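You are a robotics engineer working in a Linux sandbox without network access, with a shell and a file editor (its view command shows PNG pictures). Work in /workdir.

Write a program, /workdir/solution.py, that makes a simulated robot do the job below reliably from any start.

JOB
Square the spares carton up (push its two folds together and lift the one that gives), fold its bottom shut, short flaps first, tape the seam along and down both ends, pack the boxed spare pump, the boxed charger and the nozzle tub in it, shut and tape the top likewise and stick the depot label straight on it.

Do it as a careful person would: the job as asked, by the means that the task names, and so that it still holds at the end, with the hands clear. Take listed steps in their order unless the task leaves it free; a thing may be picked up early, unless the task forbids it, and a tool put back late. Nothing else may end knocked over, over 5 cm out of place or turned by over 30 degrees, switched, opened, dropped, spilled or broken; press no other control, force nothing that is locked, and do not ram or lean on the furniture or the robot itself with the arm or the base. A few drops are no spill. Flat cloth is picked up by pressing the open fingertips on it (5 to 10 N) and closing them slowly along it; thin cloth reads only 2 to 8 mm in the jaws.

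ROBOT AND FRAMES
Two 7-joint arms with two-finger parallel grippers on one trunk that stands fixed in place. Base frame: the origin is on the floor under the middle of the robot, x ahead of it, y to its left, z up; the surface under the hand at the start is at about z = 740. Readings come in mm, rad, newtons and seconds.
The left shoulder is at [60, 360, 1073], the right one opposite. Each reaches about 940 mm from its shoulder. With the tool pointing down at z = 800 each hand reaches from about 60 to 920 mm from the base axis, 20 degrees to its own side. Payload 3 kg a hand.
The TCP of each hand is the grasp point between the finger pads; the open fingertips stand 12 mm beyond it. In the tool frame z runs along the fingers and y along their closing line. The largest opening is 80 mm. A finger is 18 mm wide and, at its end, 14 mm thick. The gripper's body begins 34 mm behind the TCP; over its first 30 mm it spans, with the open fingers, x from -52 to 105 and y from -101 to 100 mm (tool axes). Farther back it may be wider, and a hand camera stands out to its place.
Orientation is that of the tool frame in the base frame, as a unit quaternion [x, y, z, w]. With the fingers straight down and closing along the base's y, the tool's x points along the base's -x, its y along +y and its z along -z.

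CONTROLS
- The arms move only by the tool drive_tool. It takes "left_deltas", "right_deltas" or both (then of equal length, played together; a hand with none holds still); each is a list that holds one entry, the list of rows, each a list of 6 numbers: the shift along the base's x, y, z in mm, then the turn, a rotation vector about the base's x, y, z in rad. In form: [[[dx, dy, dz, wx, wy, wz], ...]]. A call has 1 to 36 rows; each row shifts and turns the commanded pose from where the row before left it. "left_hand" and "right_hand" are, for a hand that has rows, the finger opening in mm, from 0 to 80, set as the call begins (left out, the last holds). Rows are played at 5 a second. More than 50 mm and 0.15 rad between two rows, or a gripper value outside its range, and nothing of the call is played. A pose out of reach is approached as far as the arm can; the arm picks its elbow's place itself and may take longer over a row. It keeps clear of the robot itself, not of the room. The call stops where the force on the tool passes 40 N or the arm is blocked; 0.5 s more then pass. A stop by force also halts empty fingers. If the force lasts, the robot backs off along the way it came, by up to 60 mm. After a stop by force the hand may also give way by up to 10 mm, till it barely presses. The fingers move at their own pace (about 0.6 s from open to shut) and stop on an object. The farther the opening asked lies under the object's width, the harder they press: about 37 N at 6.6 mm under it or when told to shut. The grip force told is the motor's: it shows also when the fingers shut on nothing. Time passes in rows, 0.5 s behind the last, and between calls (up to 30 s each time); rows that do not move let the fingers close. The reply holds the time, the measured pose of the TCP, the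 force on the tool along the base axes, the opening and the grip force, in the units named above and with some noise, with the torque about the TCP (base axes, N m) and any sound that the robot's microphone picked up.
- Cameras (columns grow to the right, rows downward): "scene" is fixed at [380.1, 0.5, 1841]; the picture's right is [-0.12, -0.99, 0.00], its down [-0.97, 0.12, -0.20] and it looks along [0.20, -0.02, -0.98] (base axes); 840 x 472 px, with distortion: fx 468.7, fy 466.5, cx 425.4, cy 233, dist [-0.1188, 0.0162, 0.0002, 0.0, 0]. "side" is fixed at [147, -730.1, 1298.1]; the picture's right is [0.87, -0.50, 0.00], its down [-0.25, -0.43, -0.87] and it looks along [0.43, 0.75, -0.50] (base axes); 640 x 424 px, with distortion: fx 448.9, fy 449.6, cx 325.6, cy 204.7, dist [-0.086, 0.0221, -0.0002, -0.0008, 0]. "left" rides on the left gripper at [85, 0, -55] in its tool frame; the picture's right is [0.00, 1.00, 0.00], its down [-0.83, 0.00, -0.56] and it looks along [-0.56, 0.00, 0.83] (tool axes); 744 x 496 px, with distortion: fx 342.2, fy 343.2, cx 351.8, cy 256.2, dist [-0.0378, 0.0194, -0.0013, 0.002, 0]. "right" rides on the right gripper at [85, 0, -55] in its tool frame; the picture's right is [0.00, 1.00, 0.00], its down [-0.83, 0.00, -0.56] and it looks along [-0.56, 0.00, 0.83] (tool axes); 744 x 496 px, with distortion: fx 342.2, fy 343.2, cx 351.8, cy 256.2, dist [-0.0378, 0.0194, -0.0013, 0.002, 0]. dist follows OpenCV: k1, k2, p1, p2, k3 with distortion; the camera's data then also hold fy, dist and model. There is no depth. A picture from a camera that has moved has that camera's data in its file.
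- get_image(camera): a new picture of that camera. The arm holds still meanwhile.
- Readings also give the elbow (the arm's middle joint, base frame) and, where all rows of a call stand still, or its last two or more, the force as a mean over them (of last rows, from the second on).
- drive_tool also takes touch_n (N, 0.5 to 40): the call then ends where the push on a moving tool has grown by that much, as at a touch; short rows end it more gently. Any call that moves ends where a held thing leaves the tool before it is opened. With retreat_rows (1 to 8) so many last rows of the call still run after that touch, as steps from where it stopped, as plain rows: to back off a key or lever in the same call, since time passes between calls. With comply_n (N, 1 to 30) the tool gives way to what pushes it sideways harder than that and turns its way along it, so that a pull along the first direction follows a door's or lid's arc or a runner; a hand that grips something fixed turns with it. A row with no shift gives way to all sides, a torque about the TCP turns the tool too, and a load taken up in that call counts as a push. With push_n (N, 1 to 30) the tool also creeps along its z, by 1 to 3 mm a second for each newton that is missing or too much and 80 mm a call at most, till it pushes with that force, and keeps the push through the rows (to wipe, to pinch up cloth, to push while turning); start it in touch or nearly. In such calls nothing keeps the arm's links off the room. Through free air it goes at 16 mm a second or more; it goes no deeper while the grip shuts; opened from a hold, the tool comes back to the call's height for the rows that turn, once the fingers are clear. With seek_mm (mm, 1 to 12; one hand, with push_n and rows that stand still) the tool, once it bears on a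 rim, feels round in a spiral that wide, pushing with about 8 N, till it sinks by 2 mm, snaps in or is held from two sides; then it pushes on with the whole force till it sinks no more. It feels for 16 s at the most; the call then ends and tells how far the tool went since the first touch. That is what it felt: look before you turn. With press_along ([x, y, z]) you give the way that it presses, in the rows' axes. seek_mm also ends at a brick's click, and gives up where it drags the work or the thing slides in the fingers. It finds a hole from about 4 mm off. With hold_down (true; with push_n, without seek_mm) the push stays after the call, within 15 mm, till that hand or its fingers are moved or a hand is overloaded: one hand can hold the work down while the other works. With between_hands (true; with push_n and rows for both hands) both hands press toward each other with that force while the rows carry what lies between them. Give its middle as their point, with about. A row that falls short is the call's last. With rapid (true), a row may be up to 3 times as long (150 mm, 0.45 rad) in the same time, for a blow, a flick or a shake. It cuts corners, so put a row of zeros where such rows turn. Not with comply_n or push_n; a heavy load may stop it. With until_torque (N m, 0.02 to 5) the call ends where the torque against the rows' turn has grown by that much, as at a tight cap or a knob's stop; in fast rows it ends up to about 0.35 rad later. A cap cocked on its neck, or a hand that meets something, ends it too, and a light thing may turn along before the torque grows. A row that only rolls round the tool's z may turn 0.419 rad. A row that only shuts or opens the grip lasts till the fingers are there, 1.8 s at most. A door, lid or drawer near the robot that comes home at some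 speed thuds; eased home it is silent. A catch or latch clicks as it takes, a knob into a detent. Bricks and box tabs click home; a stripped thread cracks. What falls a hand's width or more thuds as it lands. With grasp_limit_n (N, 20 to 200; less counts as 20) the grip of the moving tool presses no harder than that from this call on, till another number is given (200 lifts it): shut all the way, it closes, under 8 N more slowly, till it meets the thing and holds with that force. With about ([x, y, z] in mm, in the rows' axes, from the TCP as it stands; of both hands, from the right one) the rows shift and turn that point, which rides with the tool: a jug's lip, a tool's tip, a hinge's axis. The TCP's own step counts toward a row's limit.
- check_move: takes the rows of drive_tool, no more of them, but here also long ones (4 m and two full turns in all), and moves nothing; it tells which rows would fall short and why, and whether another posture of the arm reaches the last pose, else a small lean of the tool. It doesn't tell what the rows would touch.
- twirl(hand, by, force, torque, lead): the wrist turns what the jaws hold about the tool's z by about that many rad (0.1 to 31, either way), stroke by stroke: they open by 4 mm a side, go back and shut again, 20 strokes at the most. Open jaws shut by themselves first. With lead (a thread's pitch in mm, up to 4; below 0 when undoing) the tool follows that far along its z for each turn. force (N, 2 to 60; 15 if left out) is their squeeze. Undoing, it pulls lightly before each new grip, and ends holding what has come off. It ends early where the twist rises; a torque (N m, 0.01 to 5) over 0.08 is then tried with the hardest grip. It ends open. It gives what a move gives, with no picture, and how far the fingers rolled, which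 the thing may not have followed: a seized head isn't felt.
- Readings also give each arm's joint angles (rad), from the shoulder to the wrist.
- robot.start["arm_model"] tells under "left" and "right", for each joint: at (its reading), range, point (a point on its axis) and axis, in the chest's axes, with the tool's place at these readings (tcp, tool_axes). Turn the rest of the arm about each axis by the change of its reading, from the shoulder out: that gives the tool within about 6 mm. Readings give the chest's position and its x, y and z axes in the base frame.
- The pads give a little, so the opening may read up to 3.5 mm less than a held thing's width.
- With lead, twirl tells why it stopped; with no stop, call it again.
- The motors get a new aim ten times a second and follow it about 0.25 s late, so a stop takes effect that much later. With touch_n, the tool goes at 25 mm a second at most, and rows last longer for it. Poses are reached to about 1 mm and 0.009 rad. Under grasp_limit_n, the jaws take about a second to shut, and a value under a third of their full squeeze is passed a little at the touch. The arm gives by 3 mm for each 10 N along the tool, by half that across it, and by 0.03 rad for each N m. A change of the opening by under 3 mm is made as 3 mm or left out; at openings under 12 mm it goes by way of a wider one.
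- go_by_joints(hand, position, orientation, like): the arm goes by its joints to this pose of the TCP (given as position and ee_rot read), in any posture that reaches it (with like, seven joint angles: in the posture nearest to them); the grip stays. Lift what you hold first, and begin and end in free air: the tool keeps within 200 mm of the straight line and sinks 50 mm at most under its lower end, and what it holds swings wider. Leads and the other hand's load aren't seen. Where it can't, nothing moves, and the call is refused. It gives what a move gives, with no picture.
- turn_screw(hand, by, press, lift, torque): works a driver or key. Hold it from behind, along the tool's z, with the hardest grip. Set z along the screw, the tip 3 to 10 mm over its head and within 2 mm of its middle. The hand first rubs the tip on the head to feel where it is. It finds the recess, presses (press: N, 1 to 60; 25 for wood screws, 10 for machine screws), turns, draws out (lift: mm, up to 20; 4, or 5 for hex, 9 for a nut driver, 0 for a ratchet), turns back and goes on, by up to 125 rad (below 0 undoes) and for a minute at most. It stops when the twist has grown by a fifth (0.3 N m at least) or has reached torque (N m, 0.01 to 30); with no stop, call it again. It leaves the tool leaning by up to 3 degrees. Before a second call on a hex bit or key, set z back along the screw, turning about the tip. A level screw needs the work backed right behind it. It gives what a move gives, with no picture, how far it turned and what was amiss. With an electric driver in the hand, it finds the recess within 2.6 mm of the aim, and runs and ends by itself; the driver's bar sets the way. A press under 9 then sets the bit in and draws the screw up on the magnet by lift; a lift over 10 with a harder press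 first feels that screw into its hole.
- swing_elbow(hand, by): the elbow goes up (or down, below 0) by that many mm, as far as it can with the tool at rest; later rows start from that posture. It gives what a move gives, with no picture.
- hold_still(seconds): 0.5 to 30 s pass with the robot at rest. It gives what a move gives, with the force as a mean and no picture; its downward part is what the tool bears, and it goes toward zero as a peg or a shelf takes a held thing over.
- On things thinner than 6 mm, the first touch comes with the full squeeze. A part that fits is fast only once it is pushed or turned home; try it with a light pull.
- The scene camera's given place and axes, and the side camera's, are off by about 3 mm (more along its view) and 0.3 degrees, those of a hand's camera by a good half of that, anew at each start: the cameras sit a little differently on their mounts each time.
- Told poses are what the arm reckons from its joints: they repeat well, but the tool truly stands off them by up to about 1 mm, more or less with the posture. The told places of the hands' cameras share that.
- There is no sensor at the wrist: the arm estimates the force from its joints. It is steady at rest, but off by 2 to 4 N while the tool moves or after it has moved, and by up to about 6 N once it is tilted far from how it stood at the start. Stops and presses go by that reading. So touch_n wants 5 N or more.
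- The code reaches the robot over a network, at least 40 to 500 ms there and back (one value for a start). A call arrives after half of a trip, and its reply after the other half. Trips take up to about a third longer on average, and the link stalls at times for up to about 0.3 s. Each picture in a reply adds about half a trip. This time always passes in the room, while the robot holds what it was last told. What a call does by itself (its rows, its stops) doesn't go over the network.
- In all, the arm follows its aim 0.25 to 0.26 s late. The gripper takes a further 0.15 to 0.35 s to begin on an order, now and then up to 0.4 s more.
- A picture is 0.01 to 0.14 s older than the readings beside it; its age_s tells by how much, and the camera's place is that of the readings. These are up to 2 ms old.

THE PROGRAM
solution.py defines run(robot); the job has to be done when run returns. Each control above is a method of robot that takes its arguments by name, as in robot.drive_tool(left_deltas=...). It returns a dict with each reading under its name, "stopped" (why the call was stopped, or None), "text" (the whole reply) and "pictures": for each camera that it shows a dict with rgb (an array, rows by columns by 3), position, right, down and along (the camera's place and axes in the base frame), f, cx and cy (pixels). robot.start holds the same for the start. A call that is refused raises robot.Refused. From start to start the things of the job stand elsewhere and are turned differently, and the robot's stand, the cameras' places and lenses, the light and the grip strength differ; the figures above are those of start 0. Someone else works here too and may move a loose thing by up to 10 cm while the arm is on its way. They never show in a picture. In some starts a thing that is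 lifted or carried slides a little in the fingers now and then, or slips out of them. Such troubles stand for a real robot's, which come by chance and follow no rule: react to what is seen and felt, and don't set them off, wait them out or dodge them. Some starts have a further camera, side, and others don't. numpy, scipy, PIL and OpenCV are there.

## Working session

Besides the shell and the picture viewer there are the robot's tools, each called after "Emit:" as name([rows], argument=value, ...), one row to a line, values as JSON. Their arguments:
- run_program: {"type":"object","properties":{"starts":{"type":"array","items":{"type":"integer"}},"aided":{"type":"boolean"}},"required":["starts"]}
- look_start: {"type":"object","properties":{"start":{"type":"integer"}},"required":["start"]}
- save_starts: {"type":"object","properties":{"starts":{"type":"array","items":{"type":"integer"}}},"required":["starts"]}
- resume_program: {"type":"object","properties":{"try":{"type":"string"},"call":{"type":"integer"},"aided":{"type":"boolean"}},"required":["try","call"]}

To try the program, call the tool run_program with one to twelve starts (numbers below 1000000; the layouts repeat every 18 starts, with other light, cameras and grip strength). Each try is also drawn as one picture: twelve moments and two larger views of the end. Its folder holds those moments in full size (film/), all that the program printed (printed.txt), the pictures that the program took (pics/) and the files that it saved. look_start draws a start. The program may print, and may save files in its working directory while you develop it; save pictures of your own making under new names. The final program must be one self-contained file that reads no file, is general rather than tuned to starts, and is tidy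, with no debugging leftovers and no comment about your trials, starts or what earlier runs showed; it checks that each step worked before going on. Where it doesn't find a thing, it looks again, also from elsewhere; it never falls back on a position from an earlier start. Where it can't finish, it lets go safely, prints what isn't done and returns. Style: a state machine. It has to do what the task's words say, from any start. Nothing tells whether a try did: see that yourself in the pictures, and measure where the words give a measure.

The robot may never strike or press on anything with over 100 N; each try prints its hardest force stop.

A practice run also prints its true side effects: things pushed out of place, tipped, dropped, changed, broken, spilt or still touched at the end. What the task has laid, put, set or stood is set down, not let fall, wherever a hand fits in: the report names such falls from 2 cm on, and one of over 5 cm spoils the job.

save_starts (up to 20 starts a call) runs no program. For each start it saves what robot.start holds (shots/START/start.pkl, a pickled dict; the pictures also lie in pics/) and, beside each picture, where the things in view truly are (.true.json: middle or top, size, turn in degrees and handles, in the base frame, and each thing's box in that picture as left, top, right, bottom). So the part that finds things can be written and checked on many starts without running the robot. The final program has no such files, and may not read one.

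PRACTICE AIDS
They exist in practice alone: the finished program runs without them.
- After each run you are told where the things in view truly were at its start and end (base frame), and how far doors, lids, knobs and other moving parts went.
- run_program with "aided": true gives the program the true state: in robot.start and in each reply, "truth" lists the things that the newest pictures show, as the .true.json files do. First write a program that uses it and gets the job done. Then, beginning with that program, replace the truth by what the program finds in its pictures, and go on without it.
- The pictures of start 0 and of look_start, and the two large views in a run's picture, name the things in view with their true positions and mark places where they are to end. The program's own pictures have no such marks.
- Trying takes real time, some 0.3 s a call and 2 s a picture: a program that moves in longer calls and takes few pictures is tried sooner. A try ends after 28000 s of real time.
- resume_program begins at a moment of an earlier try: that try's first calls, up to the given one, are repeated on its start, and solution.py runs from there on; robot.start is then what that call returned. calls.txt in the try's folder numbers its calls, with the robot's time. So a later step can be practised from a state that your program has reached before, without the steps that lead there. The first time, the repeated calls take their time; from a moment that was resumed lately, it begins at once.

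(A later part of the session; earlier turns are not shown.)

```bash
cd /workdir && wc -l src/*.py && cat src/p1_geom.py src/p3_arms.py
```

```text
  204 src/p1_geom.py
  246 src/p2_see.py
  108 src/p3_arms.py
  309 src/p4_plan.py
  566 src/p5_job.py
   93 src/tail.py
    7 src/x_a.py
  132 src/x_base.py
   13 src/x_tape.py
 1678 total
"""Square up, tape, pack, close and label the spares carton with two arms.

Lengths are in mm and angles in degrees; heights count from the table top.
A pose is a pair (position, rotation matrix) of a tool in the base frame.
"""
from dataclasses import dataclass, replace
from enum import Enum, auto
from itertools import product

import cv2
import numpy as np
from scipy.optimize import minimize
from scipy.spatial.transform import Rotation

# ---------------------------------------------------------------- geometry

TABLE = 740.0
AHEAD, LEFTWARD, UP = np.eye(3)
HANDS = ("left", "right")
SIDE = {"left": -1, "right": 1}


def vec(*values):
    return np.array(values, float)


def norm(v):
    return float(np.linalg.norm(v))


def unit(v):
    return np.asarray(v, float) / norm(v)


def cos(angle):
    return np.cos(np.radians(angle))


def sin(angle):
    return np.sin(np.radians(angle))


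def wrap(angle, period=360):
    return (angle + period / 2) % period - period / 2


def turn(axis, angle):
    return Rotation.from_rotvec(unit(axis) * np.radians(angle)).as_matrix()


def frame(z, x):
    """Tool axes with the fingers along z and the camera's side toward x."""
    z = unit(z)
    x = unit(x - z * (x @ z))
    return np.column_stack([x, np.cross(z, x), z])


def downward(yaw=0, pitch=0):
    """Fingers down, the camera behind the heading; a pitch over 0 lifts the camera."""
    return turn(UP, yaw) @ turn(LEFTWARD, pitch) @ frame(-UP, -AHEAD)


def pose_with(point, axes, tool_point):
    """The pose with these axes that brings a point of the tool to a point of the room."""
    return point - axes @ vec(*tool_point), axes


def shifted(pose, shift):
    return pose[0] + shift, pose[1]


def cuboid(xs, ys, zs):
    return np.array(list(product(xs, ys, zs)), float)


def drum(x, y, radius, zs):
    return np.array([(x + radius * cos(a), y + radius * sin(a), z)
                     for a in range(0, 360, 15) for z in zs])


@dataclass(frozen=True)
class Spot:
    """A place on the table with a heading u; v points to the left of u."""
    x: float
    y: float
    yaw: float = 0.0

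    @property
    def u(self):
        return vec(cos(self.yaw), sin(self.yaw), 0)

    @property
    def v(self):
        return vec(-sin(self.yaw), cos(self.yaw), 0)

    @property
    def axes(self):
        return np.column_stack([self.u, self.v, UP])

    def at(self, a=0.0, b=0.0, height=0.0):
        return vec(self.x, self.y, TABLE + height) + self.u * a + self.v * b

    def moved(self, a=0.0, b=0.0, yaw=0.0):
        return Spot(*self.at(a, b)[:2], self.yaw + yaw)

    def toward(self, other, share):
        return Spot(self.x + (other.x - self.x) * share, self.y + (other.y - self.y) * share,
                    self.yaw + (other.yaw - self.yaw) * share)

    def distance(self, other):
        return norm(self.at() - other.at())

    def to_room(self, points):
        return self.at() + points @ self.axes.T

    def to_own(self, points):
        return (points - self.at()) @ self.axes


# ---------------------------------------------------------------- the things

HALF_LENGTH, HALF_WIDTH, WALL, FLAP = 123.5, 88.5, 101.0, 85.0
BOXES = {"pump": (110, 52, 46), "charger": (92, 48, 38), "tub": (49, 49, 38),
         "label": (114, 76, 75)}
ITEMS = ("pump", "charger", "tub")

GUN_LEVEL = 29.0
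GUN_HANDLE = cuboid((-153, -25), (-26, -5), (-14, 15))
GUN_HUB = drum(35, 10, 37, (25,))
GUN_ROLL = drum(35, 10, 55, (-24, 24))
GUN_ROLLER = vec(141, -50.5, 0)
GUN_GRIP = vec(-44, -15.5, -3), downward(pitch=-17)


def lying_panels(spot, shear):
    """The four sides of the carton lying on the wall whose middle is the spot."""
    a, rise = 172 * cos(shear), 7 + 168 * sin(shear)
    half = 119.5 + 4 * sin(shear)
    folds = [(-half, 1), (half, 1), (half + a, rise), (a - half, rise)]
    return [spot.to_room(np.array([(a, b, z) for a, z in (folds[i - 1], folds[i])
                                   for b in (-135, 135)])) for i in range(4)]


def standing_panels(spot, rim, short=0.0, near=0.0, far=0.0, skew=0.0):
    """Body and upper flaps of the standing carton; a flap's angle is 0 open and 90 shut."""
    a, b = HALF_LENGTH, HALF_WIDTH
    parts = [cuboid((-a, a), (-b, b), (0, rim))]
    for s, long in ((-1, near), (1, far)):
        parts.append(np.array([(x, s * (b - r * sin(long)), rim + r * cos(long))
                               for x in (4 - a, a - 4) for r in (0, FLAP)]))
        parts.append(np.array([(s * (a - r * sin(short)), y, rim - 4 + r * cos(short))
                               for y in (6 - b, b - 6) for r in (0, FLAP)]))
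    shear = np.array([[1, 0, 0], [sin(skew), 1, 0], [0, 0, 1]])
    return [spot.to_room(part @ shear) for part in parts]


def gun_parts(spot):
    """The red parts of the tape gun as it lies on the table."""
    return [spot.to_room(part + UP * GUN_LEVEL) for part in (GUN_HANDLE, GUN_HUB)]


# ---------------------------------------------------------------- the robot's shape

SHOULDER = {"left": vec(60, 360, 1073), "right": vec(60, -360, 1073)}
UPPER_ARM, FOREARM, REACH = 327.0, 393.0, 708.0
HAND_BALLS = np.array(
    [(0, y, -51, 17) for y in range(-84, 85, 21)] + [(0, y, -76, 24) for y in range(-77, 78, 22)]
    + [(0, 0, z, 47) for z in (-130, -160, -195, -240)]
    + [(0, 70, -115, 25), (-38, 0, -58, 17), (-38, 0, -68, 17), (90, 0, -63, 21), (60, 0, -85, 12)],
    float)


def arm_joints(hand, pose):
    """Wrist and elbow of an arm at this pose, reckoned with the elbow up."""
    shoulder, z = SHOULDER[hand], pose[1][:, 2]
    wrist = flange = pose[0] - 207 * z
    for _ in range(3):
        span = min(norm(wrist - shoulder), UPPER_ARM + FOREARM - 1)
        along = unit(wrist - shoulder)
        foot = (UPPER_ARM ** 2 - FOREARM ** 2 + span ** 2) / (2 * span)
        lift = np.sqrt(max(UPPER_ARM ** 2 - foot ** 2, 0))
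        elbow = shoulder + along * foot + frame(along, UP)[:, 0] * lift
        wrist = flange + 88 * frame(z, (elbow + shoulder) / 2 - flange)[:, 0]
    return wrist, elbow


def spare_reach(hand, pose):
    return REACH - norm(arm_joints(hand, pose)[0] - SHOULDER[hand])


def arm_balls(hand, pose, opening):
    """Balls (x, y, z, radius) that fill the fingers, the hand and the forearm."""
    fingers = [(0, s * (opening / 2 + out), z, 9)
               for s in (-1, 1) for out, z in ((7, 3), (10, -12), (25, -28))]
    balls = np.vstack([HAND_BALLS, fingers])
    balls[:, :3] = pose[0] + balls[:, :3] @ pose[1].T
    wrist, elbow = arm_joints(hand, pose)
    back = unit(elbow - wrist)
    aside = unit(np.cross(wrist - pose[0], pose[1][:, 2]))
    forearm = [(*(wrist + aside * a + back * b), r) for a, b, r in (
        (0, 0, 50), (80, 0, 52), (90, 80, 30), (52, 180, 42), (0, 220, 60), (0, 300, 60))]
    return np.vstack([balls, forearm])


# ---------------------------------------------------------------- moving

class Trouble(Exception):
    """A step did not go as it should."""


class Arms:
    """Drives the hands to absolute poses and keeps the latest readings."""

    def __init__(self, robot):
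        self.robot = robot
        self.reply = robot.start
        self.heard = ""
        self.mount = {}
        self.aim = {}
        self.settle(*HANDS)

    def pose(self, hand):
        return (vec(*self.reply[hand + "_position"]),
                Rotation.from_quat(self.reply[hand + "_ee_rot"]).as_matrix())

    def force(self, hand):
        return vec(*self.reply[hand + "_contact_force"])

    def width(self, hand):
        return self.reply[hand + "_gripper_width"]

    def settle(self, *hands):
        """Take the measured poses for the commanded ones."""
        self.aim.update({hand: self.pose(hand) for hand in hands})

    def call(self, control, **arguments):
        try:
            self.reply = getattr(self.robot, control)(**arguments)
        except self.robot.Refused as refusal:
            raise Trouble(f"{control} was refused: {refusal}") from refusal
        self.heard += "".join(line for line in self.reply["text"].splitlines() if "heard" in line)
        if self.reply["stopped"]:
            self.settle(*HANDS)
            raise Trouble(self.reply["stopped"])

    def move(self, left=None, right=None, step=35, swing=0.08, **options):
        """Take the hands together to a pose, or through lists of poses."""
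        paths = {hand: path if isinstance(path, list) else [path]
                 for hand, path in zip(HANDS, (left, right)) if path is not None}
        rows = {hand: [] for hand in paths}
        for index in range(max(map(len, paths.values()))):
            legs = {}
            for hand, path in paths.items():
                start, self.aim[hand] = self.aim[hand], path[min(index, len(path) - 1)]
                legs[hand] = np.r_[self.aim[hand][0] - start[0],
                                   Rotation.from_matrix(self.aim[hand][1] @ start[1].T).as_rotvec()]
            count = 1 + int(max(max(norm(leg[:3]) / step, norm(leg[3:]) / swing)
                                for leg in legs.values()))
            for hand, leg in legs.items():
                rows[hand] += [(leg / count).tolist()] * count
        for first in range(0, max(map(len, rows.values())), 36):
            self.call("drive_tool", **options,
                      **{hand + "_deltas": [rows[hand][first:first + 36]] for hand in paths})
        for hand in paths:
            (place, axes), aim = self.pose(hand), self.aim[hand]
            if (norm(place - aim[0]) > 7 + 0.6 * norm(self.force(hand))
                    or Rotation.from_matrix(axes @ aim[1].T).magnitude() > 0.17):
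                self.settle(hand)
                raise Trouble(f"the {hand} hand fell short by {norm(place - aim[0]):.0f} mm")

    def move_both(self, pairs, **options):
        self.move(*map(list, zip(*pairs)), **options)

    def move_one(self, hand, path, opening=None, **options):
        if opening is not None:
            options[hand + "_hand"] = float(opening)
        self.move(**{hand: path}, **options)

    def grip(self, hand, opening, limit=200):
        """Set the fingers and give the opening that they come to."""
        self.move_one(hand, self.aim[hand], opening, grasp_limit_n=limit)
        self.pause()
        return self.width(hand)

    def pause(self):
        self.call("hold_still", seconds=0.5)

    def travel(self, hand, pose, posture):
        """Go by the joints, through free air, to a pose in the posture nearest to this one."""
        self.call("go_by_joints", hand=hand, position=pose[0].tolist(), like=list(posture),
                  orientation=Rotation.from_matrix(pose[1]).as_quat().tolist())
        self.aim[hand] = pose

    def look(self, hand):
        """A view from a hand's camera, with its own fingers and the other arm blanked out."""
        view = View(self.robot.get_image(camera=hand)["pictures"][hand])
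        place, axes = self.pose(hand)
        if hand not in self.mount:
            self.mount[hand] = mount_error(view, (place, axes), self.width(hand))
        view.place += axes @ self.mount[hand]
        for s in (-1, 1):
            tip, knee, root = (cuboid((-x, x), s * (self.width(hand) / 2 + vec(*ys)), (z,))
                               for x, ys, z in ((11, (-1, 16), 13), (11, (-1, 24), -12),
                                                (16, (8, 50), -40)))
            view.hide([place + np.vstack(part) @ axes.T for part in ((tip, knee), (knee, root))])
        other = HANDS[hand == "left"]
        cube = cuboid(*[(-1, 1)] * 3)
        view.hide([ball[:3] + ball[3] * cube
                   for ball in arm_balls(other, self.pose(other), self.width(other))])
        return view
```

```bash
cd /workdir && cat src/p4_plan.py
```

```text
# ---------------------------------------------------------------- poses of the hands

POSTURE_DOWN = (0.1, 0.0, 0.0, 2.1, 0.0, 1.0, 0.1)
POSTURE_FLIPPED = (0.2, 0.6, 0.0, 1.2, 0.0, 0.8, -3.0)
POSTURE_AT_END = {"left": (-0.16, 0.2, 0.45, 2.24, 1.6, 1.1, 0.6),
                  "right": (-0.02, 0.2, -0.13, 2.3, 1.35, 1.45, 0.5)}
POSTURE_OVER_GUN = (0.0, 0.17, -0.19, 2.25, 0.06, 0.43, 0.0)
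POSTURE_TAPING = (0.3, -0.3, -0.2, 2.6, -2.3, 0.6, -0.9)

TALL_RIM, LOW_RIM = FLAP + WALL, WALL + 1


def survey_pose(x, y, height=480):
    return pose_with(vec(x, y, TABLE + height), downward(pitch=25), (85, 0, -55))


def top_pose(hand, spot, a, height, lean=0, b=0, corner=0):
    """Fingertips down at a point, the camera outward; a lean over 0 tips the hand outward."""
    out = SIDE[hand] * spot.u
    return pose_with(spot.at(a, b, height), frame(-UP * cos(lean) - out * sin(lean), out),
                     (corner, 0, 12))


def fold_poses(spot, gap, height, lift=0):
    """The hands at the two folds of the flat carton."""
    return (top_pose("left", spot, -121 - gap, height, corner=-9),
            top_pose("right", spot, 292 + gap, height + 1 + lift, lean=-12, corner=-9))


def backstop_pose(spot, shear, gap=0, height=2):
    """The left hand behind the left fold, giving room to the wall that rises there."""
    wall = -120 + (52 * cos(shear) - 3.5) / sin(shear)
    return top_pose("left", spot, min(-129, wall - 52) - gap, height)


def straddle_pose(spot, shear, out=0, up=0):
    """The right hand with its open fingers on both walls of the rising fold."""
    axes = frame(-UP * cos(15) - spot.u * sin(15), -spot.v)
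    return pose_with(spot.at(117 + 170 * cos(shear) + out, 0, 170 * sin(shear) - 13.7 + up),
                     axes, (0, -40, 12))


def end_pose(hand, spot, out, height, b=0, lean=17):
    """Fingers pointing at the carton from this hand's end, the lower edge of their tips given."""
    s = SIDE[hand]
    return pose_with(spot.at(s * out, b, height),
                     frame(-s * spot.u * cos(lean) - UP * sin(lean), UP), (-9, 0, 12))


def clamp_poses(spot, height, roll, half, lean):
    """Both hands' fingertips half a span from a point, rolled about the line between them."""
    side, edge = UP * cos(roll) + spot.v * sin(roll), 9 * np.sign(lean)
    return tuple(pose_with(spot.at(s * half, 0, height) + side * edge,
                           frame(-s * spot.u * cos(lean) - side * sin(lean), side), (edge, 0, 12))
                 for s in (-1, 1))


def sheared_clamp(spot, shear, gap, rise=0):
    """Both hands at the end walls of the lying carton."""
    slope = cos(shear) / sin(shear)
    return clamp_poses(spot.moved(131 * cos(shear) + 6.5 * slope, -4), 3 + 131 * sin(shear) + rise,
                       -45, 120 + 3.5 / sin(shear) + 25.5 * slope + gap, 14)


def stood_clamp(spot, gap, rise=0):
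    """The same hold once the carton stands bottom up."""
    return clamp_poses(spot.moved(0, 45.5), 139.5 + rise, 45, HALF_LENGTH + gap, 14)


def turning_clamp(spot, height, roll, gap):
    return clamp_poses(spot, height, roll, HALF_LENGTH + gap, 14 * cos(roll))


def gun_grasp(spot):
    return spot.at(*GUN_GRIP[0]) + UP * GUN_LEVEL, spot.axes @ GUN_GRIP[1]


def gun_axes(spot, slant):
    """The gun on edge over the seam: level at a slant of 90 and nose down at 180."""
    return np.column_stack([UP * cos(slant) + spot.u * sin(slant),
                            UP * sin(slant) - spot.u * cos(slant), -spot.v])


def taping_pose(spot, a, height, slant, grip=GUN_GRIP):
    """The right hand's pose that has the middle of the gun's roller at this point."""
    axes = gun_axes(spot, slant)
    return spot.at(a, 0, height) + axes @ (grip[0] - GUN_ROLLER), axes @ grip[1]


def crossed_pose(spot, a, b, height):
    """The left hand reaching over the gun, turned so that its camera clears the roll."""
    return top_pose("left", spot.moved(a, b, 40), 0, height, lean=8, corner=9)


def pinch_pose(spot, a, height, dip, b=0):
    """Fingers dipping along the spot's heading, one above the other."""
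    return spot.at(a, b, height), frame(spot.u * cos(dip) - UP * sin(dip), spot.v)


def label_pinch(spot, back=0, up=0):
    """The left hand at the end of the label that stands out of the feeder."""
    length, _, height = BOXES["label"]
    return pinch_pose(spot, 6 - length / 2 - back, height + 9 + up, 40)


# ---------------------------------------------------------------- finding room

@dataclass(frozen=True)
class Block:
    """An upright block on the table, grown sideways by a radius."""
    spot: Spot
    half_length: float
    half_width: float
    height: float
    radius: float = 0.0

    def gap(self, balls):
        own = self.spot.to_own(balls[:, :3])
        beyond = abs(own[:, :2]) - (self.half_length, self.half_width)
        aside = (np.linalg.norm(np.maximum(beyond, 0), axis=1)
                 + np.minimum(beyond.max(axis=1), 0) - self.radius)
        above = own[:, 2] - self.height
        outside = np.hypot(np.maximum(aside, 0), np.maximum(above, 0))
        return float((outside + np.minimum(np.maximum(aside, above), 0) - balls[:, 3]).min())

    def foot(self):
        """Balls along the block's foot line."""
        ring = [(a, b) for t in np.linspace(-1, 1, 9) for s in (-1, 1) for a, b in ((t, s), (s, t))]
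        return np.array([(*self.spot.at(a * self.half_length, b * self.half_width), self.radius)
                         for a, b in ring])


def blocks_of(things, without=()):
    blocks = []
    for name, spot in things.items():
        if name in without:
            continue
        if name == "gun":
            blocks += [Block(spot.moved(-89, -15.5), 65, 11, 45),
                       Block(spot.moved(35, 10), 0, 0, 58, 55),
                       Block(spot.moved(105, -32, -27), 42, 0, 55, 16)]
        elif name == "board":
            blocks.append(Block(spot.moved(85), 50, 350, 110))
        elif name == "tub":
            blocks.append(Block(spot, 0, 0, BOXES[name][2], BOXES[name][0] / 2))
        else:
            length, width, height = BOXES[name]
            blocks.append(Block(spot, length / 2, width / 2, height))
        if name == "label":
            blocks.append(Block(spot.moved(26), 59, 60, 76))
    return blocks


def flat_block(spot):
    return Block(spot.moved(85), 206, 136, 14)


def standing_block(spot, height):
    return Block(spot, HALF_LENGTH, HALF_WIDTH, height)


def leeway(blocks, hand, pose, opening):
    """The lesser of an arm's gap to the blocks and its spare reach."""
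    balls = arm_balls(hand, pose, opening)
    return min([block.gap(balls) for block in blocks] + [spare_reach(hand, pose)])


def pair_leeways(blocks, pairs, opening):
    return [leeway(blocks, hand, pose, opening) for pair in pairs for hand, pose in zip(HANDS, pair)]


def crowding(gaps, wanted=15):
    """A cost that grows as gaps shrink under the wanted size."""
    return float((np.maximum(wanted - np.array(gaps), 0) ** 2).sum())


def feet_of(blocks):
    return np.vstack([block.foot() for block in blocks])


def spots_around(x, y, yaw, xs, ys):
    return [Spot(x + dx, y + dy, yaw) for dx in xs for dy in ys]


def work_x(edge):
    return max(edge + 112, 535)


def plan_flat(things, edge, start):
    """A path for the flat carton to a spot square to the robot, with room at both folds."""
    blocks = blocks_of(things)
    feet = feet_of(blocks)

    def flat_gap(spot):
        return replace(flat_block(spot), height=500).gap(feet)

    def goal_cost(spot):
        pairs = [fold_poses(spot, 12, 2), sheared_clamp(spot, 55, 20), sheared_clamp(spot, 90, 0),
                 (backstop_pose(spot, 90, 5), straddle_pose(spot, 10, 15, 6))]
        return (crowding(pair_leeways(blocks, pairs, 50) + [flat_gap(spot) - 10])
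                + 0.3 * abs(spot.x - work_x(edge) - 10) + 0.1 * abs(spot.y + 110))

    goal = min(spots_around(edge, -110, -90, range(100, 201, 20), range(-140, 141, 10)), key=goal_cost)

    def path(via):
        return [a.toward(b, k / 8) for a, b in ((start, via), (via, goal)) for k in range(1, 9)]

    def path_cost(via):
        return (crowding([flat_gap(spot) for spot in path(via)])
                + 0.1 * (start.distance(via) + via.distance(goal)))

    vias = [Spot(x, (start.y + goal.y) / 2 + dy, start.toward(goal, share).yaw)
            for x in np.arange(edge + 90, max(start.x, goal.x) + 1, 15)
            for dy in range(-60, 61, 15) for share in (0.5, 0.25, 0.75, 0, 1)]
    return path(min(vias, key=path_cost))


def wrist_play(spot, rim):
    """Degrees left to the right wrist's stop where the tape begins; a carton askew gives more."""
    return 4 + 0.63 * (spot.yaw + 90) - 0.075 * (spot.y + 130) - 0.13 * (TALL_RIM - rim)


def plan_standing(things, edge, rim, here=None):
    """Where the carton is to stand, with room for the next work on it; here, if that will do."""
    blocks = blocks_of(things)
    feet = feet_of(blocks)
    packing = rim == LOW_RIM and "tub" in things
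    if packing:
        errands = [plan_grasp(name, things[name], blocks_of(things, ITEMS[:k + 1]))
                   for k, name in enumerate(ITEMS) if name in things]
    else:
        errands = [Grasp("right", shifted(gun_grasp(things["gun"]), LEFTWARD * 70))]
        if rim == LOW_RIM:
            errands.append(Grasp("left", label_pinch(things["label"], 36)))
    busy = np.vstack([arm_balls(errand.hand, errand.pose, 76) for errand in errands])

    def cost(spot):
        pairs = [turning_clamp(spot, rim - 26, 0, gap) for gap in (-7, 18)]
        if rim == TALL_RIM:
            pairs = [hold for gap in (-7, 18) for hold in (
                stood_clamp(spot, gap), turning_clamp(spot, 111, -180, gap))]
        carton = standing_block(spot, TALL_RIM if packing else rim + 40)
        gaps = [carton.gap(feet) - 15, carton.gap(busy) - 10, carton.foot()[:, 0].min() - edge + 5]
        if not packing:
            pairs.append((crossed_pose(spot, 0, 20, rim + 163), taping_pose(spot, -140, rim - 58, 118)))
            gaps += [3 * wrist_play(spot, rim) - 18, -45 - spot.yaw]
        return (crowding(gaps + pair_leeways(blocks, pairs, 60))
                + 0.5 * abs(spot.x - work_x(edge)) + 0.2 * abs(spot.y + 170))

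    best = min((spot for yaw in (-68, -80, -90) for spot in spots_around(
        edge, -170, yaw, range(110, 190, 15), range(-90, 91, 15))), key=cost)
    return here if here and cost(here) < cost(best) + 80 else best


@dataclass(frozen=True)
class Grasp:
    """A way to take a thing: the hand's heading, and how far ahead of its middle it is held."""
    hand: str
    pose: tuple
    gap: float = 0.0
    yaw: float = 0.0
    along: float = 0.0


def plan_grasp(name, spot, blocks):
    """The best way to take an item from above, so that it can be lifted into the carton."""
    ways = []
    yaws, alongs, rolls = (((spot.yaw, spot.yaw + 180), (0, 8, 16, -6), (0, -12, 12))
                           if name != "tub" else (range(0, 360, 20), (0,), (0,)))
    for hand, yaw, along, roll in product(HANDS, yaws, alongs, rolls):
        easy = 60 * SIDE[hand]
        heading = replace(spot, yaw=wrap(yaw - easy) + easy)
        if abs(heading.yaw - easy) < 135:
            pose = (heading.at(along, 0, BOXES[name][2] - 6),
                    turn(heading.u, roll) @ downward(heading.yaw, 8))
            gap = min(leeway(blocks, hand, pose, 76), spare_reach(hand, shifted(pose, UP * 210)) + 10)
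            cost = (crowding([gap], 20) + 0.05 * abs(heading.yaw) + 2 * abs(along) + 8 * abs(roll)
                    + 30 * (SIDE[hand] * (spot.y + 60) > 0))
            ways.append((cost, Grasp(hand, pose, gap, heading.yaw, along)))
    return min(ways, key=lambda way: way[0])[1]


def plan_far_grasp(spot, blocks):
    """The best way to take the tub with the arm stretched out."""
    ways = []
    for hand, tilt, slew, roll, short in product(HANDS, (20, 32, 45), (0, -10, 10, -25, 25),
                                                 (0, -12, 12), (0, 6, 11)):
        out = turn(UP, slew) @ unit((spot.at() - SHOULDER[hand]) * (1, 1, 0))
        pose = (spot.at(height=28) - out * short,
                turn(out, roll) @ frame(out * sin(tilt) - UP * cos(tilt), out))
        gaps = [leeway(blocks, hand, pose, 72), spare_reach(hand, pose)]
        ways.append((crowding(gaps) + 0.2 * (tilt + abs(slew)) + 2 * abs(roll) + 2 * short,
                     Grasp(hand, pose)))
    return min(ways, key=lambda way: way[0])[1]


def plan_tub_spot(tub, blocks, avoid):
    """The free spot nearest to the tub from which it can be packed with ease."""
    spots = [Spot(tub.x + dx, tub.y + dy) for dx in range(-300, 1, 25) for dy in range(-400, 301, 25)]
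    for spot in sorted(spots, key=tub.distance):
        way = np.array([(*tub.toward(spot, k / 10).at(height=40), 25) for k in range(2, 11)])
        foot = np.array([(*spot.at(), 25)])
        if (min(block.gap(foot) for block in blocks + avoid) > 25
                and min(block.gap(way) for block in blocks) > 5
                and plan_grasp("tub", spot, blocks).gap > 20):
            return spot
    return None
```

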